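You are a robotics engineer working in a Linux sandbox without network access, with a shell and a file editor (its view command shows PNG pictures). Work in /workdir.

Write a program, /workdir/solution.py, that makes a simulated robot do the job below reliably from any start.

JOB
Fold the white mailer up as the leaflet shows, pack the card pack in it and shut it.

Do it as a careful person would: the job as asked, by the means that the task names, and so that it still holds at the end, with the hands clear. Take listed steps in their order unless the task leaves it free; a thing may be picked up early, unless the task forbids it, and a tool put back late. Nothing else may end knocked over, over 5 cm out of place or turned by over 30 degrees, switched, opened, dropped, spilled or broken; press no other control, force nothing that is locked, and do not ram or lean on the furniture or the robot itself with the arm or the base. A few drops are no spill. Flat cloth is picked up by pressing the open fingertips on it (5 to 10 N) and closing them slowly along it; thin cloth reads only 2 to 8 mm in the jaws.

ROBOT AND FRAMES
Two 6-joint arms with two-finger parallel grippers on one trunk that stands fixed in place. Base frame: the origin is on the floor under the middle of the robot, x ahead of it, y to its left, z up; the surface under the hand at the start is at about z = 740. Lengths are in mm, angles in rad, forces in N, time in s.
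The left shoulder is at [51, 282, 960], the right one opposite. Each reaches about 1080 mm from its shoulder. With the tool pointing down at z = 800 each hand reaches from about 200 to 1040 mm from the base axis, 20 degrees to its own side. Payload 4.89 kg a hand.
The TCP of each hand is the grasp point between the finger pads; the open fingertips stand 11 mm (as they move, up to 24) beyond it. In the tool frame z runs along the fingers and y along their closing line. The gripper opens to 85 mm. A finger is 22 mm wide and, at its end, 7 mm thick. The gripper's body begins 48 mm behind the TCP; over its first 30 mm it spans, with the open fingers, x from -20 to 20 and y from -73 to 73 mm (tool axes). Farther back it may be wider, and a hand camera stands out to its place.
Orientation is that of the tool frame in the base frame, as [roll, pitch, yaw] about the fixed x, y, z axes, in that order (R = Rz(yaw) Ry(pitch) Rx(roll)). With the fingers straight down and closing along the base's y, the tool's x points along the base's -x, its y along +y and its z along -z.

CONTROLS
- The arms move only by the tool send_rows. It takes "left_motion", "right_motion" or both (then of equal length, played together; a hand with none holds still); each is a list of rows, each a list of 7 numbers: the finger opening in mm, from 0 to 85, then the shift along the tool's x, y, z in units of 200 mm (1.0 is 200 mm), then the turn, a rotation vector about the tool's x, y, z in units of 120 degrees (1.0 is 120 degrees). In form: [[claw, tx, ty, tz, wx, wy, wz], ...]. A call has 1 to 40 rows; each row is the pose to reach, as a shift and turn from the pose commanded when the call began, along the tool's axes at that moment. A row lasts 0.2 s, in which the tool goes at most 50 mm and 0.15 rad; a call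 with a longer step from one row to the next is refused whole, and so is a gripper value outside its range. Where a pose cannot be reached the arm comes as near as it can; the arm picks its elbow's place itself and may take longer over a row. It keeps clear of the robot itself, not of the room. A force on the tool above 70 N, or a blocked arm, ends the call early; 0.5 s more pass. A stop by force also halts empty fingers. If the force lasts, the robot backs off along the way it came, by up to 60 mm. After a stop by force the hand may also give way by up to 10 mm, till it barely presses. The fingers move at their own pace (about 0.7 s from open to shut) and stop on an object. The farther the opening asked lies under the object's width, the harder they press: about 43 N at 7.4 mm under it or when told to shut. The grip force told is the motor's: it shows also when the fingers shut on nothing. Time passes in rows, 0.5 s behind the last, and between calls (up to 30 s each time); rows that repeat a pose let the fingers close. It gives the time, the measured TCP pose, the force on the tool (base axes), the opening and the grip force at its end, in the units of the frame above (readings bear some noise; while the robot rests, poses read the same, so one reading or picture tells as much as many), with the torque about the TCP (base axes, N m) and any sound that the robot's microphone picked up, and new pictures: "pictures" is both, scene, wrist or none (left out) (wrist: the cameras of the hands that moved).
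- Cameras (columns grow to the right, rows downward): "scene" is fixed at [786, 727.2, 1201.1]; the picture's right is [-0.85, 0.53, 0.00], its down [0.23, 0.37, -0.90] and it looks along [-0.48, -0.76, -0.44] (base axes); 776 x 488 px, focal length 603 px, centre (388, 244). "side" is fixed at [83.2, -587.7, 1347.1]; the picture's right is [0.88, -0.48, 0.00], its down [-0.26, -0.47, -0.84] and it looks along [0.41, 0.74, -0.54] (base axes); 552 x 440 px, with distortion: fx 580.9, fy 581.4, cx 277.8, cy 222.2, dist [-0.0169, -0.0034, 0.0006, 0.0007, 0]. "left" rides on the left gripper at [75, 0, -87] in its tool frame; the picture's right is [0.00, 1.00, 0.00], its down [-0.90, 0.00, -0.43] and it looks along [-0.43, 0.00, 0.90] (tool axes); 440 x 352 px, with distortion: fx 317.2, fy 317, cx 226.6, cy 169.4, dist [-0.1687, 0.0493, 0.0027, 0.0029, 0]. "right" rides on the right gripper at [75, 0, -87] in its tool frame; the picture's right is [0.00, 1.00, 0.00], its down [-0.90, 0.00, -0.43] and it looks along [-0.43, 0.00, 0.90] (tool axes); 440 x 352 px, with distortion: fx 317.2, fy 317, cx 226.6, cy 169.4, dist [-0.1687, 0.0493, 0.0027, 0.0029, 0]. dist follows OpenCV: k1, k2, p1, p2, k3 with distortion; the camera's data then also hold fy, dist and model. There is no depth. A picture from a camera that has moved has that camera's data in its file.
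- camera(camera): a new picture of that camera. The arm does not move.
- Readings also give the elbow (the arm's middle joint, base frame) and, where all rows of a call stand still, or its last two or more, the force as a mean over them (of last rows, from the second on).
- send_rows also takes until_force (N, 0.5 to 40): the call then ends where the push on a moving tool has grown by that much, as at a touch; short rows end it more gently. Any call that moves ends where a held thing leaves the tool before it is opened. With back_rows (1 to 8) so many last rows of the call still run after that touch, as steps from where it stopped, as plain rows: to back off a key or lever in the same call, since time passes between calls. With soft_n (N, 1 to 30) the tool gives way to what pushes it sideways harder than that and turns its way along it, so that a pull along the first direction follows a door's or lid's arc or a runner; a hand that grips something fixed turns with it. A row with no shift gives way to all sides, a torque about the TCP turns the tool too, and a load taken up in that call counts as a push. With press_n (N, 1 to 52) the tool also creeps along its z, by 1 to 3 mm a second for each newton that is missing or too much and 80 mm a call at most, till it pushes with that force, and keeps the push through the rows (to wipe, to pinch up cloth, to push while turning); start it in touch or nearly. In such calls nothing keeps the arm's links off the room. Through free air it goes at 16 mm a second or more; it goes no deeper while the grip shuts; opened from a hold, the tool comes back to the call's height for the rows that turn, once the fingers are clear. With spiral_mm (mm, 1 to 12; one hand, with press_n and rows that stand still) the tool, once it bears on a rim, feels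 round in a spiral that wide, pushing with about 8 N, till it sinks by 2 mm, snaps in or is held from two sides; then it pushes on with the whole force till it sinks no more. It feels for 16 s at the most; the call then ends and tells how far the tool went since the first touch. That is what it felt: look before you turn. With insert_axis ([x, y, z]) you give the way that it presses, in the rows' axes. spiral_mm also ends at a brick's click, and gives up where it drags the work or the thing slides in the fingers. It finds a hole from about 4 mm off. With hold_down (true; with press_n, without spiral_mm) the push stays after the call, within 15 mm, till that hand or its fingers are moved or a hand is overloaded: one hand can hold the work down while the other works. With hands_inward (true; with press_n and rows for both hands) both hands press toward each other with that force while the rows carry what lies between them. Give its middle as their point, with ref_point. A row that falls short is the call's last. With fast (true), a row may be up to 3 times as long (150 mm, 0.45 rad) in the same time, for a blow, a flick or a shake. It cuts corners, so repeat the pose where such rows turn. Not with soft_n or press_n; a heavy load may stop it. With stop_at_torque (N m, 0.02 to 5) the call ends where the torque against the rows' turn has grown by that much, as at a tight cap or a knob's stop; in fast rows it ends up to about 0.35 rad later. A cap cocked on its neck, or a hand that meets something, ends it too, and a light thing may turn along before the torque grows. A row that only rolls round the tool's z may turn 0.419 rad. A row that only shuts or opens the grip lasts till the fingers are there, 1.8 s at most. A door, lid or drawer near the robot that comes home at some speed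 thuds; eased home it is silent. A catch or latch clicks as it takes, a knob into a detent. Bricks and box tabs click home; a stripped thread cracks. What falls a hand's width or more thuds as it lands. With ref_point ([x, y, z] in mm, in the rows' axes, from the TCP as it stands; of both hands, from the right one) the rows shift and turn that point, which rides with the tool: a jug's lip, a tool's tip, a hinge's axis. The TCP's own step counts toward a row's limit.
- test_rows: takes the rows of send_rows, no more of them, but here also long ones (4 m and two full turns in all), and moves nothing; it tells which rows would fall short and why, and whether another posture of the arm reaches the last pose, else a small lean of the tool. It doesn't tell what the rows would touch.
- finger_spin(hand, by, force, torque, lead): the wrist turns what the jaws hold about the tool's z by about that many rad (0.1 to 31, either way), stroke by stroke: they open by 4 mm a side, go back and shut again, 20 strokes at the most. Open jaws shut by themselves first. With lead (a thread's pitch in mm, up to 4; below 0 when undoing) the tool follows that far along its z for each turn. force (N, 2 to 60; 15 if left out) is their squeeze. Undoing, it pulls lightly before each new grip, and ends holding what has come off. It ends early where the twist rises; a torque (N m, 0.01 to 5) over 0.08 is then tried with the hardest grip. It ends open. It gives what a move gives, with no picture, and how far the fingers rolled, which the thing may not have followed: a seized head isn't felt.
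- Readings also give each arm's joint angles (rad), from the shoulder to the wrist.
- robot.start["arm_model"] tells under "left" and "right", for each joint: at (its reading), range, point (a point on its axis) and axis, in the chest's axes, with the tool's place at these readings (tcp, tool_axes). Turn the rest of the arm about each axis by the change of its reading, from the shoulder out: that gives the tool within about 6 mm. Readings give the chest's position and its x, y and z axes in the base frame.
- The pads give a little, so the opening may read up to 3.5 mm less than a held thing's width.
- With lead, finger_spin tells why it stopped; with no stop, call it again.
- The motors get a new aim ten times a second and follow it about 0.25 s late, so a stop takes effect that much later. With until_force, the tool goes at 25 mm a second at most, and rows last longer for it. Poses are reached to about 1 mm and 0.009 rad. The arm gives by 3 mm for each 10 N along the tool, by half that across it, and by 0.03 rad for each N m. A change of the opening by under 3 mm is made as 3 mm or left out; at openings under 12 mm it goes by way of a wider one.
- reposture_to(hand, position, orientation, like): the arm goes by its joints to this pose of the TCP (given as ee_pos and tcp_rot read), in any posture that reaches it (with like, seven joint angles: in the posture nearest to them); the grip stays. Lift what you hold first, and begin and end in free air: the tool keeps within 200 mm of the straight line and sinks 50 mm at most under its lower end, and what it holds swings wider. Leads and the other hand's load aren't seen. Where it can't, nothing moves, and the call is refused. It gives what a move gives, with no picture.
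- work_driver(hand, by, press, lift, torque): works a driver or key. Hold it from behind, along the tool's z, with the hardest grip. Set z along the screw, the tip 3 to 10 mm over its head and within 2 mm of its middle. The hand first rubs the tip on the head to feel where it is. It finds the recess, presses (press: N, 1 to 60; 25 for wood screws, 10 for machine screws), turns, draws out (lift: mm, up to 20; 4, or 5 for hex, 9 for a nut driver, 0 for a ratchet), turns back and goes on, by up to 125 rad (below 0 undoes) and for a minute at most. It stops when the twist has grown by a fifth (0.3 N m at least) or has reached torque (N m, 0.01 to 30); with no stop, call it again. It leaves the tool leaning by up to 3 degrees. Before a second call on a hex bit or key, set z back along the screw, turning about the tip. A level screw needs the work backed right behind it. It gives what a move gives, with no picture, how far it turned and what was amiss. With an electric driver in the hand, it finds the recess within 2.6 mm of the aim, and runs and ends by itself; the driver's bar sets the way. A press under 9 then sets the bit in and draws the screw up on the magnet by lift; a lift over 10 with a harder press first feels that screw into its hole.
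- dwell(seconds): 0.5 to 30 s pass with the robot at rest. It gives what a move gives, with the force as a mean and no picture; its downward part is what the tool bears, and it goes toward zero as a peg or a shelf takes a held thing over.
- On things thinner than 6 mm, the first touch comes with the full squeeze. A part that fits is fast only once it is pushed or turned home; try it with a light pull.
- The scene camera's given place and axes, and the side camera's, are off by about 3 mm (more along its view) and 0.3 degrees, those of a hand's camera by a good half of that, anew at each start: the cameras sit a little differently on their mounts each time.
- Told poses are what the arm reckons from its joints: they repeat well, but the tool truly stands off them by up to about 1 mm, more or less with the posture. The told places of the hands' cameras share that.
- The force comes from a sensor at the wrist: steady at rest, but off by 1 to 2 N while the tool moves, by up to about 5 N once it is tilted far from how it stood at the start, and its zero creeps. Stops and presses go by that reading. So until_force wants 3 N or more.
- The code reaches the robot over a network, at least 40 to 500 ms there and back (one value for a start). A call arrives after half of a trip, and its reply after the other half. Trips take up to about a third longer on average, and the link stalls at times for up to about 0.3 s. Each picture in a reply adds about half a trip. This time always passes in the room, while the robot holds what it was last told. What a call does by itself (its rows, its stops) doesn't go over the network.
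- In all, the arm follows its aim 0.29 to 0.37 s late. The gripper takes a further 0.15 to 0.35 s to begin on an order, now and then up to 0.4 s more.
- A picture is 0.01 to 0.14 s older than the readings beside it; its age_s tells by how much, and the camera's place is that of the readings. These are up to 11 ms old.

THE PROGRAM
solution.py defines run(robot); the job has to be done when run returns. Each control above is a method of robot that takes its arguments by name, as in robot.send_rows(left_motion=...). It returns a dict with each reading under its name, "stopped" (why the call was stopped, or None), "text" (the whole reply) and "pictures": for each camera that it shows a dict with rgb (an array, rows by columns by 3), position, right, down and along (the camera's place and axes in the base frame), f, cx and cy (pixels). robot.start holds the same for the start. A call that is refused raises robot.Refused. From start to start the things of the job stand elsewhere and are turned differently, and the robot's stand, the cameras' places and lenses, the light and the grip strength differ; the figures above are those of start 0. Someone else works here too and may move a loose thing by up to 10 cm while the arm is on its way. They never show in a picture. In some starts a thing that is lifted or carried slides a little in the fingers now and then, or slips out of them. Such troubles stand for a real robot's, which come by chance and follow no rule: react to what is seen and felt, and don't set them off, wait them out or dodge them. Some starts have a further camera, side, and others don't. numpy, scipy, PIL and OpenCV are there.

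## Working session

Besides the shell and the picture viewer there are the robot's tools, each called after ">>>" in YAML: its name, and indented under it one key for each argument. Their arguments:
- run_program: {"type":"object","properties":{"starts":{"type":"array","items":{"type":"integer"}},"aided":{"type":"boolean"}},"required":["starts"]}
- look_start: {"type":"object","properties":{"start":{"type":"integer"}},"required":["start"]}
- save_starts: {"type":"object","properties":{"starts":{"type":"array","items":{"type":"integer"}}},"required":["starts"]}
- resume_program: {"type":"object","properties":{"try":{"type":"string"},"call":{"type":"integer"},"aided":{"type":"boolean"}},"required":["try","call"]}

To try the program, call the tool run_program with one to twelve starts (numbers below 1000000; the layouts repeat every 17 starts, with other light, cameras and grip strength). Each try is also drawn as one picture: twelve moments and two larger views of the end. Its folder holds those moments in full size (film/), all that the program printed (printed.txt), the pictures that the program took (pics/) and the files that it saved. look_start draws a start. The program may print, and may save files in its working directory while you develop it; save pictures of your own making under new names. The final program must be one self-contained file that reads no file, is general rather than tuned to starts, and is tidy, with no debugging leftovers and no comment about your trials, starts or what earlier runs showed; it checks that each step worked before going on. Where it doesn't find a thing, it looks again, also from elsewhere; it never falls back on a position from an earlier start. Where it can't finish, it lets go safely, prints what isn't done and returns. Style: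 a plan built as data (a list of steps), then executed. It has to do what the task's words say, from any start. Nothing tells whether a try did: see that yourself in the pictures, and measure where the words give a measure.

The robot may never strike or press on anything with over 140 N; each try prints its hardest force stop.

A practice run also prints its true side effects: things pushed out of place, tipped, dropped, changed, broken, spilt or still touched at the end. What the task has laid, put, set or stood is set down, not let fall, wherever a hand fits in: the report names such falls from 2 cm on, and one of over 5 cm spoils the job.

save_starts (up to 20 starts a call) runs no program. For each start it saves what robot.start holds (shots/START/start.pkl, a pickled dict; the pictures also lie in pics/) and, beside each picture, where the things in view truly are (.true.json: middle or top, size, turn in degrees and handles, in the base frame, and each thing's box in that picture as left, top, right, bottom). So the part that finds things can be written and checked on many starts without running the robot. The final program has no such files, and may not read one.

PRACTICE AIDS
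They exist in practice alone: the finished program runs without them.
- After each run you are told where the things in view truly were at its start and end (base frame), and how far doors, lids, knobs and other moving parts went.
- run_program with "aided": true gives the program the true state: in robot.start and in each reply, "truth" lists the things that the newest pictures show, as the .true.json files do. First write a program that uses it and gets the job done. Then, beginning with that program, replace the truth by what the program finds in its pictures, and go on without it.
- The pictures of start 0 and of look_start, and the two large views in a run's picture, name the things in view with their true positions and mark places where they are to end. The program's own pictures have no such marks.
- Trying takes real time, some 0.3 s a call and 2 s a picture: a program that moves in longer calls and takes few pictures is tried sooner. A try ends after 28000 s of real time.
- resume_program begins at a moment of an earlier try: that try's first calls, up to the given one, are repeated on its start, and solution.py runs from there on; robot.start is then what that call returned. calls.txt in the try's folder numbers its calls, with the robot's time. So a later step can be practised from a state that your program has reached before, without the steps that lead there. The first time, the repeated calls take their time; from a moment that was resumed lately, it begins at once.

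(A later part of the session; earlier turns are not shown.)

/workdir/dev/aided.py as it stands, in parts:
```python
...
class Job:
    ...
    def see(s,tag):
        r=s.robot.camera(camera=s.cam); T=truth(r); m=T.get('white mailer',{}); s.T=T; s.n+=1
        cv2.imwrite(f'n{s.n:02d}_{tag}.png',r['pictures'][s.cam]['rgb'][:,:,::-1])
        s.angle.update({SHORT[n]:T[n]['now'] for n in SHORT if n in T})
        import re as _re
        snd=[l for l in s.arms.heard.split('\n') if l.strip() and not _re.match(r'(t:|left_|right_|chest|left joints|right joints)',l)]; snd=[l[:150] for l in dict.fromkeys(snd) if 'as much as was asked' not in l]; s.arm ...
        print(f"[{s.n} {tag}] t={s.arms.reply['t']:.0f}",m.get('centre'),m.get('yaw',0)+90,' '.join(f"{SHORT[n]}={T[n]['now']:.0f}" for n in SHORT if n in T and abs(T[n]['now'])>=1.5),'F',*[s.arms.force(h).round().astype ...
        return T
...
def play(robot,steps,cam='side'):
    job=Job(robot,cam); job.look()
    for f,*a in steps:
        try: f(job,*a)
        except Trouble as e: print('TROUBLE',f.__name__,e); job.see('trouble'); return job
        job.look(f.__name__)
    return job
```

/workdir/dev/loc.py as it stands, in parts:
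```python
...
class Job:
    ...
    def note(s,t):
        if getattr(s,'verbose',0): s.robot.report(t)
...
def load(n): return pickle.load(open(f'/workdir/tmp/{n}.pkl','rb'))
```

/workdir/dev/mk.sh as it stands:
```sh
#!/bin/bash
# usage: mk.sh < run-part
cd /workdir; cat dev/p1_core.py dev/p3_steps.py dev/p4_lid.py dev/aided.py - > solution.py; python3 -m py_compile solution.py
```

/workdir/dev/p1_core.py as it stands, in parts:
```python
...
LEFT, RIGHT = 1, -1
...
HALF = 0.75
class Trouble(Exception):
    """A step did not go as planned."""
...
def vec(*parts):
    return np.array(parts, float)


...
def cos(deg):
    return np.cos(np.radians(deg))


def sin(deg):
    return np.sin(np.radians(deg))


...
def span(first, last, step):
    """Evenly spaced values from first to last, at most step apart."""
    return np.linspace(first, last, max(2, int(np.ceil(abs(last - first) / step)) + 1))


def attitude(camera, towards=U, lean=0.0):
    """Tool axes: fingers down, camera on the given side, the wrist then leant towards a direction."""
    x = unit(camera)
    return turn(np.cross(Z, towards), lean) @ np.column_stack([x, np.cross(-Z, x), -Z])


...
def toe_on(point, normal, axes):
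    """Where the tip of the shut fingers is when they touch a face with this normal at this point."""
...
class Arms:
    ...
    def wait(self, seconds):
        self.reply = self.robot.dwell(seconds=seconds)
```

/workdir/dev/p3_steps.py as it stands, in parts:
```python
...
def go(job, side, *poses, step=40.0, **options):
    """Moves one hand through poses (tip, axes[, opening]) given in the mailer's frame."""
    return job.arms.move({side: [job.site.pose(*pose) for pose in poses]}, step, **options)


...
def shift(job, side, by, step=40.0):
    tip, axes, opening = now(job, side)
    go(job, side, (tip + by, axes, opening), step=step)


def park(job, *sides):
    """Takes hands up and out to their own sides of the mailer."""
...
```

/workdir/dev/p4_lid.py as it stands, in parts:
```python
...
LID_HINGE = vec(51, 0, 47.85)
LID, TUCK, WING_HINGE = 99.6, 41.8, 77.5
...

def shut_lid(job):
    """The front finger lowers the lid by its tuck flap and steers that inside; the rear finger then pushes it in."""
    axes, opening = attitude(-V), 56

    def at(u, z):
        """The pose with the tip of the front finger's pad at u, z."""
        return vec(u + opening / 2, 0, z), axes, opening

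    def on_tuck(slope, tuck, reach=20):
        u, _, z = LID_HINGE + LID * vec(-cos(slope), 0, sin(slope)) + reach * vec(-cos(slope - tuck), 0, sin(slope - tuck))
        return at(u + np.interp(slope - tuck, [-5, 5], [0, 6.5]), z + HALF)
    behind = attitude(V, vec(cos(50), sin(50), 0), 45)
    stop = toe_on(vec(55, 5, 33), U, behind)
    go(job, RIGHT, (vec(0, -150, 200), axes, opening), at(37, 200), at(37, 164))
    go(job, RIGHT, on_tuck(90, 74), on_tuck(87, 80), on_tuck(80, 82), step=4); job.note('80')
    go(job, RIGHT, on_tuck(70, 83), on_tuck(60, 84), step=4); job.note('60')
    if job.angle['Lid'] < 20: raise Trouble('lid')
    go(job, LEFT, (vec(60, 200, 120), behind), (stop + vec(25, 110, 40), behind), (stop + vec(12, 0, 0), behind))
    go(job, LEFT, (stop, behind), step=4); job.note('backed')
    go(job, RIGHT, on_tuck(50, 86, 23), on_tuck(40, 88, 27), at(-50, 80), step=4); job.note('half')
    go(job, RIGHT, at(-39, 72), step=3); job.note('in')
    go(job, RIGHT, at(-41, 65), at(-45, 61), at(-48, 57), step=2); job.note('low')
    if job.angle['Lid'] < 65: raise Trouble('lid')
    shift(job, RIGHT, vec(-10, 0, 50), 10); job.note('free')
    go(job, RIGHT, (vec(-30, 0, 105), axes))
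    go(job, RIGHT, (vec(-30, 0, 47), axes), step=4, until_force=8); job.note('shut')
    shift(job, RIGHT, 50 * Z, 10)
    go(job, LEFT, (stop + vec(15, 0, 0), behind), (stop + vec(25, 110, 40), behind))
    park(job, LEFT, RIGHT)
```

>>> resume_program:
  try: "037_start13"
  call: 211
  aided: true

```text
start 13: the program ran to its end; ended at 525 s after 29 calls; force stops 0; side effects: none; picture: runs/038_start13/film.png
truly, at the start (base frame, mm): white mailer middle [439.0, 173.0, 741.0], turned -93.0 degrees; card pack middle [502.0, -143.0, 752.0], turned -71.0 degrees; white mailer inside top [443.0, 173.0, 742.0], turned -93.0 degrees; white mailer right lid wing middle [584.0, 71.0, 741.0], turned to 0.0 degrees (shut 90.0, open 0.0); white mailer right back ear middle [506.0, 64.0, 741.0], turned to 0.0 degrees (shut 90.0, open 0.0); white mailer right inner wall middle [431.0, 13.0, 741.0], turned to 0.0 degrees (shut 90.0, open 0.0); white mailer left inner wall middle [447.0, 333.0, 741.0], turned to 0.0 degrees (shut 90.0, open 0.0); white mailer right wall top middle [432.0, 38.0, 741.0], turned to -0.0 degrees (shut 90.0, open 0.0); white mailer left wall top middle [446.0, 308.0, 741.0], turned to -0.0 degrees (shut 90.0, open 0.0); white mailer left back ear middle [517.0, 274.0, 741.0], turned to 0.0 degrees (shut 90.0, open 0.0); white mailer right outer wall middle [433.0, 64.0, 741.0], turned to -0.0 degrees (shut 90.0, open 0.0); mailer leaflet middle [818.0, 147.0, 873.0], turned -109.0 degrees; white mailer tuck flap middle [657.0, 162.0, 741.0], turned to -0.0 degrees (shut 90.0, open 0.0); white mailer left outer wall middle [444.0, 282.0, 741.0], turned to -0.0 degrees (shut 90.0, open 0.0); white mailer lid middle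 [586.0, 166.0, 741.0], turned to -0.0 degrees (shut 90.0, open 0.0); white mailer left lid wing middle [593.0, 260.0, 741.0], turned to 0.0 degrees (shut 90.0, open 0.0)
truly, at the end (base frame, mm): white mailer middle [443.0, 175.0, 741.0], turned -94.0 degrees; card pack middle [442.0, 176.0, 754.0], turned 86.0 degrees; white mailer inside top [447.0, 174.0, 742.0], turned -94.0 degrees; white mailer tuck flap middle [438.0, 175.0, 883.0], turned to 67.1 degrees (shut 90.0, open 0.0); white mailer lid middle [475.0, 173.0, 835.0], turned to 18.2 degrees (shut 90.0, open 0.0); white mailer right lid wing middle [454.0, 100.0, 831.0], turned to 103.4 degrees (shut 90.0, open 0.0); white mailer left lid wing middle [464.0, 249.0, 831.0], turned to 96.6 degrees (shut 90.0, open 0.0); white mailer left wall top middle [448.0, 258.0, 788.0], turned to 88.4 degrees (shut 90.0, open 0.0); white mailer right wall top middle [437.0, 91.0, 788.0], turned to 81.7 degrees (shut 90.0, open 0.0); white mailer front wall middle [392.0, 178.0, 764.0], turned to 89.4 degrees (shut 90.0, open 0.0); white mailer back wall middle [493.0, 172.0, 765.0], turned to 91.6 degrees (shut 90.0, open 0.0); white mailer left inner wall middle [448.0, 255.0, 765.0], turned to 90.7 degrees (shut 90.0, open 0.0); white mailer right inner wall middle [438.0, 94.0, 766.0], turned to 97.3 degrees (shut 90.0, open 0.0); white mailer left outer wall middle [448.0, 261.0, 765.0], turned to 89.4 degrees (shut 90.0, open 0.0); white mailer right outer wall middle [437.0, 89.0, 765.0], turned to 89.5 degrees (shut 90.0, open 0.0); white mailer left front ear middle [419.0, 260.0, 763.0], turned to 89.4 degrees (shut 90.0, open 0.0)
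truly, parts that move: white mailer right lid wing turns from 90 (shut) to 0 (open) degrees: 0 at the start, 0 to 172.1 on the way, 103.4 at the end; white mailer right back ear turns from 90 (shut) to 0 (open) degrees: 0 at the start, 0 to 89.5 on the way, 89.5 at the end; white mailer right inner wall turns from 90 (shut) to 0 (open) degrees: 0 at the start, 0 to 97.3 on the way, 97.3 at the end; white mailer left inner wall turns from 90 (shut) to 0 (open) degrees: 0 at the start, 0 to 90.7 on the way, 90.7 at the end; white mailer right wall top turns from 90 (shut) to 0 (open) degrees: -0 at the start, -0 to 81.7 on the way, 81.7 at the end; white mailer left wall top turns from 90 (shut) to 0 (open) degrees: -0 at the start, -0 to 88.4 on the way, 88.4 at the end; white mailer left back ear turns from 90 (shut) to 0 (open) degrees: 0 at the start, 0 to 0 on the way, 0 at the end; white mailer right outer wall turns from 90 (shut) to 0 (open) degrees: -0 at the start, -0 to 89.5 on the way, 89.5 at the end
[1 look] t=486 [442.0, 175.0, 741.0] -4.0 T=67 lW=97 rW=104 lfe=89 rfe=89 rbe=89 lO=89 rO=89 lT=88 rT=82 lI=91 rI=97 F [0 0 0] [ 0 -1  0] w 62 62
[ 0.  -1.   2.6]
[2 90] t=494 [442.0, 175.0, 741.0] -4.0 F=89 B=89 T=74 lW=97 rW=104 rbe=89 lO=89 rO=89 lT=88 rT=82 lI=91 rI=97 F [0 0 0] [ 0 -1  3] w 62 0
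[ 0.3 -1.4  0.8]
[3 85] t=498 [442.0, 175.0, 741.0] -4.0 F=89 B=89 Lid=4 T=74 lW=97 rW=104 rbe=89 lO=89 rO=89 lT=88 rT=82 lI=91 rI=97 F [0 0 0] [ 0 -1  1] w 62 0
[ 1.1 -0.5  1. ]
[4 80] t=501 [442.0, 175.0, 741.0] -4.0 F=89 B=90 Lid=6 T=75 lW=97 rW=104 rbe=89 lO=89 rO=90 lT=88 rT=82 lI=91 rI=97 F [0 0 0] [1 0 1] w 62 0
[0.5 0.  2.1]
[5 75] t=505 [442.0, 175.0, 741.0] -4.0 F=89 B=92 Lid=9 T=76 lW=97 rW=104 rbe=90 lO=89 rO=90 lT=88 rT=82 lI=91 rI=97 F [0 0 0] [0 0 2] w 62 0
[ 0.9 -0.6  1.8]
[6 70] t=508 [442.0, 175.0, 741.0] -4.0 F=89 B=92 Lid=13 T=78 lW=97 rW=104 rbe=90 lO=89 rO=90 lT=88 rT=82 lI=91 rI=97 F [0 0 0] [ 1 -1  2] w 62 0
[ 0.5 -1.3  3.4]
[7 62] t=512 [442.0, 175.0, 741.0] -4.0 F=89 B=92 Lid=21 T=82 lW=97 rW=103 lfe=89 lO=89 rO=90 lT=88 rT=82 lI=91 rI=97 F [0 0 0] [ 0 -1  3] w 62 0
[-0.1 -0.9  2.9]
[8 54] t=517 [442.0, 175.0, 741.0] -4.0 F=89 B=92 Lid=29 T=84 lW=97 rW=103 lfe=89 lO=89 rO=90 lT=88 rT=82 lI=91 rI=97 F [0 0 0] [ 0 -1  3] w 62 0
[-1.  -1.9  2.8]
[9 46] t=521 [443.0, 175.0, 741.0] -4.0 F=89 B=92 Lid=37 T=86 lW=97 rW=103 lfe=89 rfe=89 lO=89 lT=88 rT=82 lI=91 rI=97 F [1 0 0] [-1 -2  3] w 62 0
[10 test] t=524 [443.0, 175.0, 741.0] -4.0 F=89 B=92 Lid=18 T=67 lW=97 rW=103 lfe=89 lO=89 rO=90 lT=88 rT=82 lI=91 rI=97 F [0 0 0] [ 0 -2  1] w 62 0
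```

```bash
cd /workdir
grep -n camera runs/038_start13/calls.txt | tail -2 | tr '\n' ';'
python3 - <<'E'
s=open('dev/p4_lid.py').read()
i=s.index('def shut_lid')
s=s[:i]+'''def on_lid(slope, reach):
    """A point on the outer face of the lid while that stands at this slope."""
    return LID_HINGE + reach * vec(-cos(slope), 0, sin(slope)) + HALF * vec(sin(slope), 0, cos(slope))


def crease_lid(job):
    """Draws the lid down by its top corner; pushing it from behind would only slide the tray."""
    axes = attitude(-V)

    def at(slope):
        return on_lid(slope, LID) + vec(np.interp(slope, [50, 90], [2, -2]), 0, 0.5), axes
    first = at(90)[0]
    go(job, RIGHT, (vec(0, -150, 200), axes), (first + 50 * Z, axes), (first + 14 * Z, axes))
    go(job, RIGHT, *[at(slope) for slope in span(90, 30, 3)], step=3); job.note('creased')
    go(job, RIGHT, *[(on_lid(slope, LID) + 5 * Z, axes) for slope in span(30, 70, 8)], (vec(10, 0, 175), axes), step=12)


def shut_lid(job):
    """The rear fingertip lowers the lid while the front pad keeps the tuck flap inside the front wall."""
    axes = attitude(-V)

    def at(slope, reach, opening=72):
        return on_lid(slope, reach) - U * opening / 2, axes, opening
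    behind = attitude(V, vec(cos(50), sin(50), 0), 45)
    stop = toe_on(vec(53, 5, 38), U, behind)
    go(job, RIGHT, (vec(-10, 0, 175), axes, 72), at(72, 84))
    go(job, RIGHT, at(60, 80), at(50, 72), at(42, 62), step=4); job.note('half')
    go(job, LEFT, (vec(60, 200, 120), behind), (stop + vec(25, 110, 40), behind), (stop + vec(12, 0, 0), behind))
    go(job, LEFT, (stop, behind), step=4); job.note('backed')
    go(job, RIGHT, at(39, 54, 66), at(38, 49, 61), at(36, 43, 56), at(36, 43, 56), step=3); job.note('in')
    go(job, RIGHT, at(30, 41, 56), at(25, 41, 56), step=2); job.note('25')
    go(job, RIGHT, at(18, 42, 56), at(11, 45, 56), step=2); job.note('low')
    if job.angle['Lid'] < 65: raise Trouble('lid')
    shift(job, RIGHT, vec(-10, 0, 50), 10); job.note('free')
    go(job, RIGHT, (vec(-30, 0, 105), axes))
    go(job, RIGHT, (vec(-30, 0, 46), axes), step=4, until_force=10); job.note('shut')
    shift(job, RIGHT, 50 * Z, 10)
    go(job, LEFT, (stop + vec(15, 0, 0), behind), (stop + vec(25, 110, 40), behind))
    park(job, LEFT, RIGHT)
'''
open('dev/p4_lid.py','w').write(s)
E
dev/mk.sh <<'E'

def run(robot):
    job=play(robot,[(crease_lid,),(shut_lid,)]); job.arms.wait(10); print(job.see('end').get('card pack'))
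E
```

```text
237:237 521.1 s camera;240:240 524.6 s camera;
```

>>> resume_program:
  try: "037_start13"
  call: 211
  aided: true

```text
start 13: the program ran to its end; ended at 557 s after 32 calls; force stops 0; side effects: none; picture: runs/039_start13/film.png
truly, at the start (base frame, mm): white mailer middle [439.0, 173.0, 741.0], turned -93.0 degrees; card pack middle [502.0, -143.0, 752.0], turned -71.0 degrees; white mailer inside top [443.0, 173.0, 742.0], turned -93.0 degrees; white mailer right lid wing middle [584.0, 71.0, 741.0], turned to 0.0 degrees (shut 90.0, open 0.0); white mailer right back ear middle [506.0, 64.0, 741.0], turned to 0.0 degrees (shut 90.0, open 0.0); white mailer right inner wall middle [431.0, 13.0, 741.0], turned to 0.0 degrees (shut 90.0, open 0.0); white mailer left inner wall middle [447.0, 333.0, 741.0], turned to 0.0 degrees (shut 90.0, open 0.0); white mailer right wall top middle [432.0, 38.0, 741.0], turned to -0.0 degrees (shut 90.0, open 0.0); white mailer left wall top middle [446.0, 308.0, 741.0], turned to -0.0 degrees (shut 90.0, open 0.0); white mailer left back ear middle [517.0, 274.0, 741.0], turned to 0.0 degrees (shut 90.0, open 0.0); white mailer right outer wall middle [433.0, 64.0, 741.0], turned to -0.0 degrees (shut 90.0, open 0.0); mailer leaflet middle [818.0, 147.0, 873.0], turned -109.0 degrees; white mailer tuck flap middle [657.0, 162.0, 741.0], turned to -0.0 degrees (shut 90.0, open 0.0); white mailer left outer wall middle [444.0, 282.0, 741.0], turned to -0.0 degrees (shut 90.0, open 0.0); white mailer lid middle [586.0, 166.0, 741.0], turned to -0.0 degrees (shut 90.0, open 0.0); white mailer left lid wing middle [593.0, 260.0, 741.0], turned to 0.0 degrees (shut 90.0, open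 0.0)
truly, at the end (base frame, mm): white mailer middle [448.0, 173.0, 741.0], turned -94.0 degrees; card pack middle [447.0, 174.0, 754.0], turned 86.0 degrees; white mailer inside top [452.0, 173.0, 742.0], turned -94.0 degrees; white mailer right wall top middle [443.0, 90.0, 788.0], turned to 81.7 degrees (shut 90.0, open 0.0); white mailer left wall top middle [453.0, 257.0, 788.0], turned to 88.4 degrees (shut 90.0, open 0.0); white mailer right outer wall middle [442.0, 87.0, 765.0], turned to 89.5 degrees (shut 90.0, open 0.0); white mailer left outer wall middle [454.0, 259.0, 765.0], turned to 89.4 degrees (shut 90.0, open 0.0); white mailer right inner wall middle [443.0, 93.0, 766.0], turned to 97.4 degrees (shut 90.0, open 0.0); white mailer left inner wall middle [453.0, 254.0, 765.0], turned to 90.7 degrees (shut 90.0, open 0.0); white mailer right lid wing middle [442.0, 100.0, 770.0], turned to 103.3 degrees (shut 90.0, open 0.0); white mailer left lid wing middle [451.0, 249.0, 770.0], turned to 96.6 degrees (shut 90.0, open 0.0); white mailer lid middle [448.0, 173.0, 787.0], turned to 90.0 degrees (shut 90.0, open 0.0); white mailer tuck flap middle [399.0, 176.0, 765.0], turned to 89.5 degrees (shut 90.0, open 0.0); white mailer front wall middle [397.0, 177.0, 764.0], turned to 88.9 degrees (shut 90.0, open 0.0); white mailer back wall middle [498.0, 170.0, 765.0], turned to 91.5 degrees (shut 90.0, open 0.0)
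truly, parts that move: white mailer right lid wing turns from 90 (shut) to 0 (open) degrees: 0 at the start, 0 to 103.6 on the way, 103.3 at the end; white mailer right back ear turns from 90 (shut) to 0 (open) degrees: 0 at the start, 0 to 0 on the way, 0 at the end; white mailer right inner wall turns from 90 (shut) to 0 (open) degrees: 0 at the start, 0 to 97.4 on the way, 97.4 at the end; white mailer left inner wall turns from 90 (shut) to 0 (open) degrees: 0 at the start, 0 to 90.7 on the way, 90.7 at the end; white mailer right wall top turns from 90 (shut) to 0 (open) degrees: -0 at the start, -0 to 81.7 on the way, 81.7 at the end; white mailer left wall top turns from 90 (shut) to 0 (open) degrees: -0 at the start, -0 to 88.4 on the way, 88.4 at the end; white mailer left back ear turns from 90 (shut) to 0 (open) degrees: 0 at the start, 0 to 0 on the way, 0 at the end; white mailer right outer wall turns from 90 (shut) to 0 (open) degrees: -0 at the start, -0 to 89.5 on the way, 89.5 at the end
[1 look] t=486 [442.0, 175.0, 741.0] -4.0 F=89 B=89 T=67 lW=97 rW=104 lO=89 rO=89 lT=88 rT=82 lI=91 rI=97 F [0 0 0] [ 0 -1  0] w 62 62
[2 creased] t=502 [450.0, 174.0, 741.0] -4.0 F=89 B=92 Lid=56 T=71 lW=97 rW=103 lO=89 rO=90 lT=88 rT=82 rI=97 F [0 0 0] [-1 -2  2] w 62 0
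[3 crease_lid] t=506 [450.0, 174.0, 741.0] -4.0 F=89 B=92 Lid=28 T=67 lW=97 rW=103 lO=89 rO=90 lT=88 rT=82 lI=91 rI=97 F [ 0 -1  0] [ 1 -2  0] w 62 0
[4 half] t=511 [450.0, 174.0, 741.0] -4.0 F=89 B=92 Lid=44 T=67 lW=97 rW=103 lO=89 rO=90 lT=88 rT=82 lI=91 rI=97 F [0 0 0] [ 1 -2  2] w 62 72
[5 backed] t=518 [446.0, 174.0, 741.0] -4.0 F=89 B=92 Lid=42 T=67 lW=97 rW=103 lO=89 rO=90 lT=88 rT=82 lI=91 rI=97 F [0 0 3] [ 1 -3  1] w 0 72
[6 in] t=522 [450.0, 173.0, 741.0] -4.0 F=89 B=92 Lid=49 T=110 lW=97 rW=103 lO=89 rO=90 lT=88 rT=82 lI=91 rI=97 F [0 0 2] [ 0 -1  3] w 0 57 stopped in row 10 (right hand): the held thing left the tool; the commanded pose is now the measured onet: 522.3
[7 25] t=525 [451.0, 173.0, 741.0] -4.0 F=89 B=92 Lid=60 T=109 lW=97 rW=103 lO=89 rO=90 lT=88 rT=82 lI=91 rI=97 F [0 0 2] [ 0 -1  3] w 0 57
[8 low] t=528 [448.0, 173.0, 741.0] -4.0 F=89 B=92 Lid=72 T=104 lW=97 rW=103 lO=89 rO=90 lT=88 rT=82 rI=97 F [0 0 2] [1 0 5] w 0 57
[9 free] t=531 [448.0, 173.0, 741.0] -4.0 F=89 B=92 Lid=71 T=102 lW=97 rW=103 lO=89 rO=90 lT=88 rT=82 rI=97 F [0 0 2] [ 0 -1  0] w 0 56 stopped in row 3 (right hand): the held thing left the tool; the commanded pose is now the measured onet: 531.3
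[10 shut] t=537 [448.0, 173.0, 741.0] -4.0 F=89 B=92 Lid=90 T=90 lW=97 rW=103 lO=89 rO=90 lT=88 rT=82 lI=91 rI=97 F [0 0 2] [0 0 1] w 0 0
[11 shut_lid] t=545 [448.0, 173.0, 741.0] -4.0 F=89 B=92 Lid=90 T=90 lW=97 rW=103 lO=89 rO=90 lT=88 rT=82 lI=91 rI=97 F [ 0 -1  0] [ 0 -2  0] w 0 0
[12 end] t=556 [448.0, 173.0, 741.0] -4.0 F=89 B=92 Lid=90 T=90 lW=97 rW=103 lO=89 rO=90 lT=88 rT=82 lI=91 rI=97 F [-1 -1  0] [ 1 -2  1] w 0 0
{'name': 'card pack', 'centre': [447.0, 174.0, 754.0], 'size': [92.0, 56.0, 24.0], 'yaw': 86.0, 'tilt': 0, 'foot_top_z': [742.0, 766.0]}
```

View /workdir/runs/039_start13/film.png

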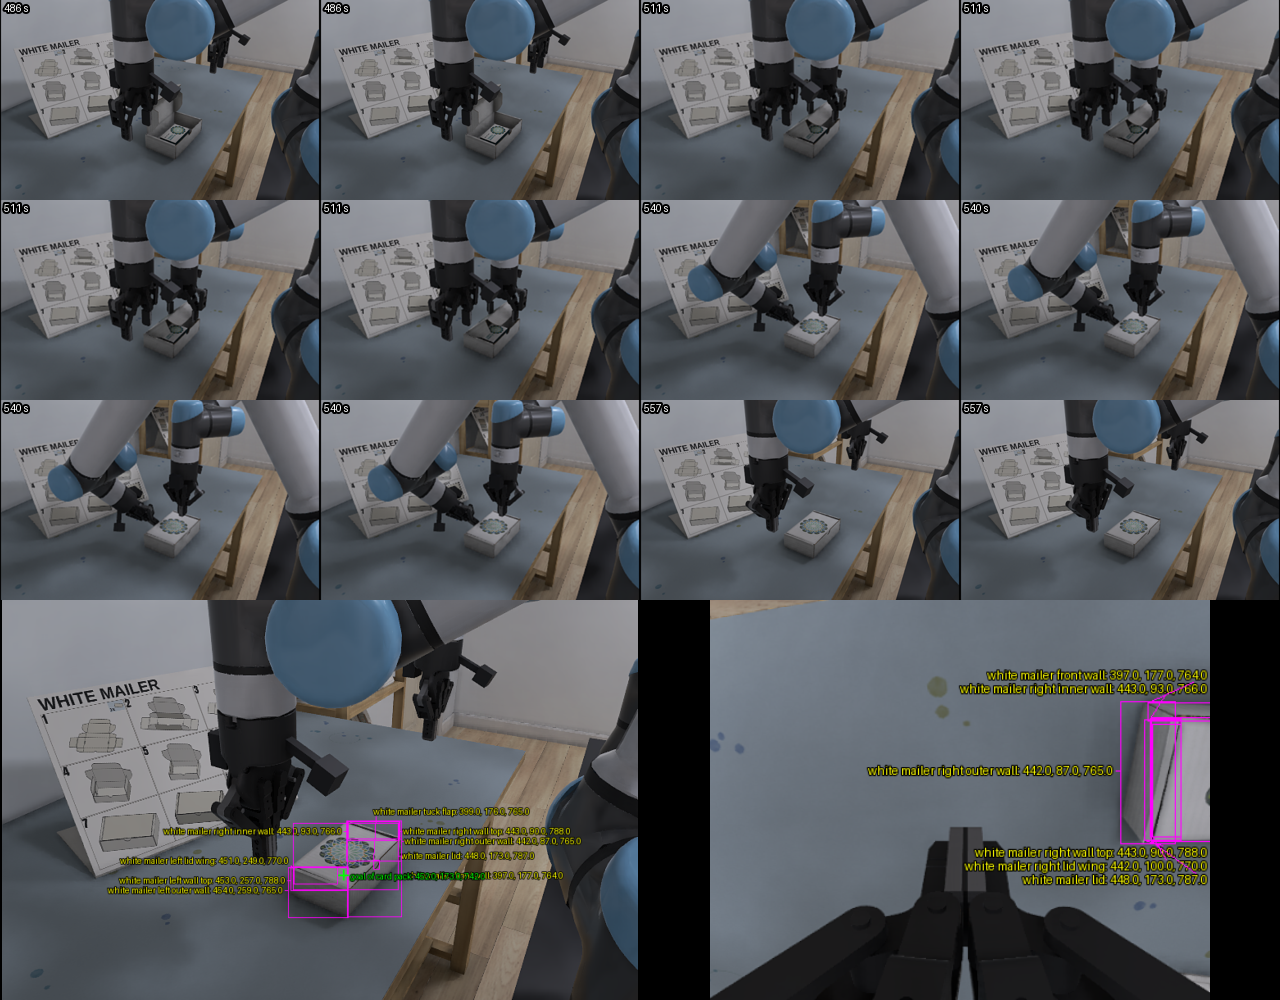

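```bash
cd /workdir
cp -r dev /workdir/tmp/dev_039
```

```text
(no output)
```

```bash
cd /workdir; sed -n '/^def swing/,/^# ---/p;/^def crease_walls/,/^def hold_front/p' runs/030_start13/solution.py; for r in 027 028 029 031; do echo == $r; cut -c1-200 runs/${r}_start13/printed.txt | head -14; done
```

```text
def swing(job, side, hinge, out, axes, first, last, seconds=0.0):
    """Folds a raised 47 mm wall from angle first to angle last with the toe of an upright finger."""
    def at(a, back=0.0):
        if a < 85:
            tip = hinge + out * (11 - 2.0 + 47 * cos(a)) + Z * max(1.0, 47 * sin(a) - 12)
        else:
            tip = toe_on(*flap_point(hinge, out, a, 35), axes)
        return tip + out * back, axes
    clear = hinge + out * (47 + 11 + 8)
    go(job, side, (clear + 70 * Z, axes), (clear + Z * at(first)[0][2], axes))
    go(job, side, *[at(a) for a in span(first, last, 5)], step=8)
    if seconds:
        job.arms.wait(seconds); job.note('over')
    go(job, side, *[at(a, 5) for a in span(last, 35, 8)], at(35, 18), step=20)


# ---------------------------------------------------------------- folding steps
def crease_walls(job, back=155, front=155):
    hold(job, LEFT, (0, 124), attitude(-V, V, 45), 30)
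    overbend(job, 1, back); job.note('back')
    overbend(job, -1, front); job.note('front')
    park(job, LEFT, RIGHT)


def hold_front(job, side):
== 027
[1 a151] t=65 [538.0, 170.0, 770.0] -1.0 F=-23 B=145 Lid=7 lfe=-15 lbe=-2 lO=-4 rO=-4 F [-6 -2 30] [15  8 19] w 0 2
[153.  -23.6  65.4] [149.2 -25.   60.9]
[2 a155] t=67 [541.0, 170.0, 770.0] -1.0 F=-30 B=146 Lid=12 lfe=-24 lbe=-3 lO=-4 rO=-4 F [-6 -2 30] [20  8 20] w 0 2
[157.8 -23.7  59.6] [152.4 -25.   54.6]
[3 a159] t=69 [544.0, 170.0, 769.0] -2.0 F=-36 B=148 Lid=17 lfe=-33 lbe=-5 lO=-4 rO=-4 F [-6 -3 30] [22  7 19] w 0 2
[162.1 -23.7  53.2] [155.2 -25.   48. ]
[4 a163] t=70 [544.0, 170.0, 766.0] -2.0 F=-38 B=151 Lid=17 lfe=-38 lbe=-6 lO=-5 rO=-4 F [-4 -3 28] [19  5 22] w 0 2
[163.3 -23.8  47.5] [157.9 -25.   41. ]
[5 a166] t=72 [544.0, 170.0, 766.0] -2.0 F=-36 B=152 Lid=17 lfe=-63 lbe=-6 lO=-5 rO=-5 F [-5 -2 30] [16  5 31] w 0 2
[164.1 -24.   45.9] [159.7 -25.   35.5]
[6 held] t=83 [544.0, 170.0, 766.0] -2.0 F=-37 B=152 Lid=18 lfe=-63 lbe=-6 lO=-5 rO=-5 F [-6 -1 31] [14  4 32] w 0 2
[7 84] t=88 [484.0, 172.0, 792.0] -2.0 F=22 B=83 lfe=-35 F [-6 -4 28] [ 1  2 10] w 0 2
[8 down] t=97 [437.0, 174.0, 741.0] -2.0 F=68 B=78 Lid=4 lfe=-13 F [0 0 2] [ 1 -1 10] w 0 2
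[9 free] t=101 [439.0, 174.0, 745.0] -2.0 F=49 B=78 Lid=4 lfe=-23 F [-1  0  2] [1 0 0] w 0 50
== 028
[1 look] t=250 [447.0, 174.0, 741.0] -1.0 F=89 B=80 lfe=84 rfe=90 lbe=81 rbe=90 rO=90 rT=33 rI=25 F [0 2 0] [ 3 -2  2] w 2 48
[2 rolled] t=257 [448.0, 175.0, 746.0] -1.0 F=92 B=82 lfe=84 rfe=90 lbe=81 rbe=90 rO=90 rT=67 rI=111 F [0 3 2] [ 1 -4 -1] w 2 8 stopped in row 20 (right hand): the held thing left the tool; the comman
[3 squeezed] t=259 [448.0, 175.0, 745.0] -1.0 F=92 B=82 lfe=84 rfe=90 lbe=81 rbe=90 rO=90 rT=67 rI=113 F [0 1 1] [ 1 -2  1] w 2 6
25.1
[4 let go] t=262 [448.0, 175.0, 745.0] -1.0 F=92 B=82 lfe=84 rfe=90 lbe=81 rbe=90 rO=90 rT=67 rI=113 F [0 0 0] [ 0 -2  0] w 34 6
[5 square] t=270 [447.0, 174.0, 744.0] 0.0 B=92 lfe=84 rfe=90 lbe=90 rbe=90 rO=90 rT=66 rI=114 F [2 2 4] [-2 -3  0] w 2 6
[6 stroked] t=273 [447.0, 175.0, 741.0] 0.0 B=92 lfe=84 rfe=90 lbe=90 rbe=90 rO=90 rT=66 rI=114 F [2 0 0] [-1 -1  1] w 2 6
Traceback (most recent call last):
  File "solution.py", line 444, in run
    finish_side(job,side,True,at); job.look()
== 029
[1 look] t=271 [447.0, 174.0, 744.0] 0.0 B=92 lfe=84 rfe=90 lbe=90 rbe=90 rO=90 rT=66 rI=114 F [2 2 4] [-1 -3  0] w 2 6
[2 down] t=272 [447.0, 175.0, 743.0] 0.0 B=92 lfe=84 rfe=90 lbe=90 rbe=90 rO=90 rT=66 rI=114 F [2 2 4] [ 0 -5  5] w 2 6
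[ -7.2 -83.7  22.8] 25.1 6.5
[3 down] t=274 [447.0, 175.0, 743.0] 0.0 B=92 lfe=84 rfe=90 lbe=90 rbe=90 rO=90 rT=66 rI=114 F [3 2 2] [-2 -4 12] w 2 6
[ -7.1 -83.5  22.4] 26.0 6.5
[4 down] t=276 [447.0, 175.0, 742.0] 0.0 B=92 lfe=84 rfe=90 lbe=90 rbe=90 rO=90 rT=66 rI=114 F [3 2 0] [-2 -4 18] w 2 6
[ -6.4 -83.4  20.3] 25.3 6.5
[5 down] t=277 [447.0, 175.0, 742.0] 0.0 B=92 lfe=84 rfe=90 lbe=90 rbe=90 rO=90 rT=66 rI=114 F [3 3 0] [-2 -8 26] w 2 6
[ -6.4 -83.3  20. ] 26.0 6.5
[6 down] t=280 [446.0, 175.0, 742.0] 0.0 F=91 B=92 lfe=84 rfe=90 lbe=90 rbe=90 rO=90 rT=67 rI=114 F [2 2 0] [-2 -4  6] w 2 6
[ -7.3 -82.8   7.6] 5.6 6.5
[7 down] t=281 [446.0, 175.0, 742.0] -1.0 F=91 B=92 lfe=84 rfe=90 lbe=90 rbe=90 rO=90 rT=66 rI=114 F [2 2 0] [-1 -3  6] w 2 6
[ -6.9 -82.9   3.4] 5.4 6.5
[8 g30] t=284 [447.0, 174.0, 743.0] 0.0 F=91 B=91 lfe=84 rfe=89 lbe=90 rbe=89 rO=89 rT=58 rI=105 F [ 1 -2 -1] [0 0 0] w 2 30
== 031
[1 look] t=216 [446.0, 173.0, 741.0] -1.0 lfe=85 rfe=84 lbe=82 rbe=82 F [0 0 0] [0 1 0] w 0 34
[2 nudged] t=232 [443.0, 173.0, 741.0] -2.0 F=78 B=92 lfe=85 rfe=84 lbe=82 rbe=82 F [-1  1  0] [ 4 -2  1] w 2 0
[3 square] t=235 [443.0, 173.0, 741.0] -1.0 F=78 B=86 lfe=85 rfe=84 lbe=82 rbe=82 F [0 1 0] [ 4 -2  1] w 2 0
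[4 under] t=243 [443.0, 174.0, 751.0] -1.0 F=78 B=85 lfe=84 rfe=84 lbe=81 rbe=82 lO=7 rO=8 rT=5 rI=4 F [0 1 1] [ 3 -1  0] w 2 0
[5 raised] t=252 [444.0, 173.0, 741.0] -1.0 F=78 B=83 lfe=84 rfe=84 lbe=81 rbe=82 rO=44 F [0 1 0] [ 2 -1  0] w 2 0
[6 up] t=260 [444.0, 173.0, 741.0] -1.0 F=78 B=81 lfe=84 rfe=108 lbe=81 rbe=115 rO=94 rT=27 rI=25 F [ 0  2 -1] [ 4 -3  2] w 2 48
[7 rolled] t=266 [444.0, 172.0, 747.0] -1.0 F=80 B=77 lfe=84 rfe=90 lbe=81 rbe=90 lO=3 rO=90 rT=50 rI=123 F [-1  3  5] [ 0 -4 -4] w 2 10
[8 squeezed] t=267 [444.0, 172.0, 747.0] -1.0 F=80 B=78 lfe=84 rfe=90 lbe=81 rbe=90 lO=3 rO=90 rT=54 rI=124 F [0 3 6] [ 0 -4 -3] w 2 7
[9 stroked] t=270 [444.0, 174.0, 742.0] -1.0 F=80 B=80 lfe=84 rfe=90 lbe=81 rbe=90 rO=90 rT=58 rI=121 F [2 3 2] [-1 -5 11] w 2 7
[10 touch] t=278 [444.0, 173.0, 741.0] -1.0 F=78 B=80 lfe=84 rfe=84 lbe=81 rbe=82 rO=33 rT=35 rI=87 F [0 0 0] [ 0 -2  2] w 2 0
[11 pressed] t=280 [443.0, 173.0, 741.0] -1.0 F=78 B=80 lfe=84 rfe=85 lbe=81 rbe=82 rO=33 rT=35 rI=88 F [0 0 0] [-1 -2  7] w 2 0
[12 roll_side] t=288 [443.0, 173.0, 741.0] -1.0 lfe=84 rfe=84 lbe=81 rbe=82 rO=41 rT=30 rI=71 F [0 0 0] [ 0 -1  0] w 34 0
[13 under] t=305 [442.0, 173.0, 752.0] -1.0 F=78 B=80 lfe=84 rfe=84 lbe=81 rbe=82 lO=8 rO=41 lT=4 rT=30 lI=4 rI=71 F [0 1 0] [ 2 -1  2] w 0 2
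[14 raised] t=314 [442.0, 174.0, 741.0] -1.0 F=78 B=80 lfe=85 rfe=84 lbe=82 rbe=82 lO=44 rO=41 rT=30 rI=71 F [0 0 0] [ 3 -1  2] w 0 2
```

```bash
cd /workdir
python3 - <<'E'
import json,glob,numpy as np,pickle
for s in range(17):
    T={}
    for f in glob.glob(f'shots/{s}/pics/*.true.json'):
        t=json.load(open(f)); t=t if isinstance(t,list) else t['things']
        for x in t: T[x['name']]=x
    m=T['white mailer']; p=T['card pack']; l=T.get('mailer leaflet',{})
    st=pickle.load(open(f'shots/{s}/start.pkl','rb'))
    print(s,m['centre'][:2],(m['yaw']+90+180)%360-180,'pack',p['centre'][:2],p['yaw'],'leaf',l.get('centre',[0,0])[:2],l.get('yaw',0)+90,'L',np.round(st['left_ee_pos']),'R',np.round(st['right_ee_pos']),list(st['pictures']),[n for n in T if 'mailer' not in n and n!='card pack'],np.round(st['chest position']))
E
```

```text
0 [338.0, 99.0] -10.0 pack [424.0, -122.0] -27.0 leaf [710.0, 161.0] -4.0 L [ 553.  252. 1047.] R [ 546. -131. 1017.] ['scene', 'right', 'left', 'side'] [] [  0.  -0. 960.]
1 [324.0, 139.0] -5.0 pack [386.0, -121.0] 122.0 leaf [713.0, 101.0] -9.0 L [ 582.  485. 1031.] R [ 606.  -84. 1046.] ['scene', 'right', 'left', 'side'] [] [  0.   0. 960.]
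2 [419.0, 207.0] 8.0 pack [487.0, -126.0] -170.0 leaf [0, 0] 90 L [483. 445. 987.] R [ 548. -117. 1077.] ['scene', 'right', 'left', 'side'] [] [ -0.  -0. 960.]
3 [320.0, 139.0] -5.0 pack [418.0, -101.0] -20.0 leaf [717.0, 219.0] 9.0 L [ 487.  392. 1026.] R [ 551. -103.  991.] ['scene', 'right', 'left', 'side'] [] [  0.   0. 960.]
4 [430.0, 186.0] -25.0 pack [519.0, -171.0] 56.0 leaf [837.0, 109.0] 20.0 L [ 613.  358. 1033.] R [629. -65. 997.] ['scene', 'right', 'left', 'side'] [] [  0.   0. 960.]
5 [392.0, 247.0] 33.0 pack [416.0, -72.0] -48.0 leaf [738.0, 175.0] 3.0 L [ 527.  454. 1006.] R [ 561.   -2. 1023.] ['scene', 'right', 'left', 'side'] [] [ -0.   0. 960.]
6 [340.0, 148.0] 6.0 pack [360.0, -118.0] 82.0 leaf [746.0, 199.0] 5.0 L [659. 453. 977.] R [ 543. -139. 1046.] ['scene', 'right', 'left', 'side'] [] [ -0.   0. 960.]
7 [380.0, 87.0] 6.0 pack [448.0, -260.0] -14.0 leaf [752.0, 49.0] 1.0 L [ 529.  186. 1048.] R [ 518. -215. 1058.] ['scene', 'right', 'left', 'side'] [] [  0.   0. 960.]
8 [342.0, 172.0] -14.0 pack [381.0, -157.0] -73.0 leaf [729.0, 63.0] 0.0 L [462. 393. 998.] R [ 558.  -63. 1055.] ['scene', 'right', 'left', 'side'] [] [ -0.   0. 960.]
9 [359.0, 100.0] 25.0 pack [303.0, -202.0] -165.0 leaf [745.0, 184.0] 17.0 L [ 671.  313. 1049.] R [ 530. -184. 1074.] ['scene', 'right', 'left', 'side'] [] [  0.   0. 960.]
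10 [396.0, 278.0] 21.0 pack [420.0, -61.0] 54.0 leaf [758.0, 154.0] -14.0 L [ 438.  476. 1014.] R [ 556.   74. 1046.] ['scene', 'right', 'left', 'side'] [] [  0.   0. 960.]
11 [322.0, 181.0] 25.0 pack [364.0, -164.0] -163.0 leaf [719.0, 118.0] 7.0 L [600. 494. 976.] R [ 550. -109. 1054.] ['scene', 'right', 'left', 'side'] [] [  0.   0. 960.]
12 [331.0, 176.0] -7.0 pack [364.0, -156.0] -63.0 leaf [730.0, 88.0] 9.0 L [ 515.  433. 1014.] R [ 551. -106.  997.] ['scene', 'right', 'left', 'side'] [] [ -0.   0. 960.]
13 [439.0, 173.0] -3.0 pack [502.0, -143.0] -71.0 leaf [818.0, 147.0] -19.0 L [ 532.  416. 1042.] R [618. -75. 982.] ['scene', 'right', 'left', 'side'] [] [  0.   0. 960.]
14 [371.0, 117.0] 60.0 pack [386.0, -132.0] -51.0 leaf [748.0, 193.0] -11.0 L [ 642.  369. 1072.] R [ 547. -121. 1070.] ['scene', 'right', 'left', 'side'] [] [ -0.  -0. 960.]
15 [452.0, 161.0] -8.0 pack [512.0, -116.0] 49.0 leaf [824.0, 76.0] -19.0 L [700. 381. 989.] R [ 555.  -79. 1039.] ['scene', 'right', 'left', 'side'] [] [ -0.   0. 960.]
16 [375.0, 129.0] -26.0 pack [469.0, -164.0] -90.0 leaf [800.0, 114.0] -13.0 L [ 675.  380. 1064.] R [ 589. -136. 1001.] ['scene', 'right', 'left', 'side'] [] [  0.  -0. 960.]
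```

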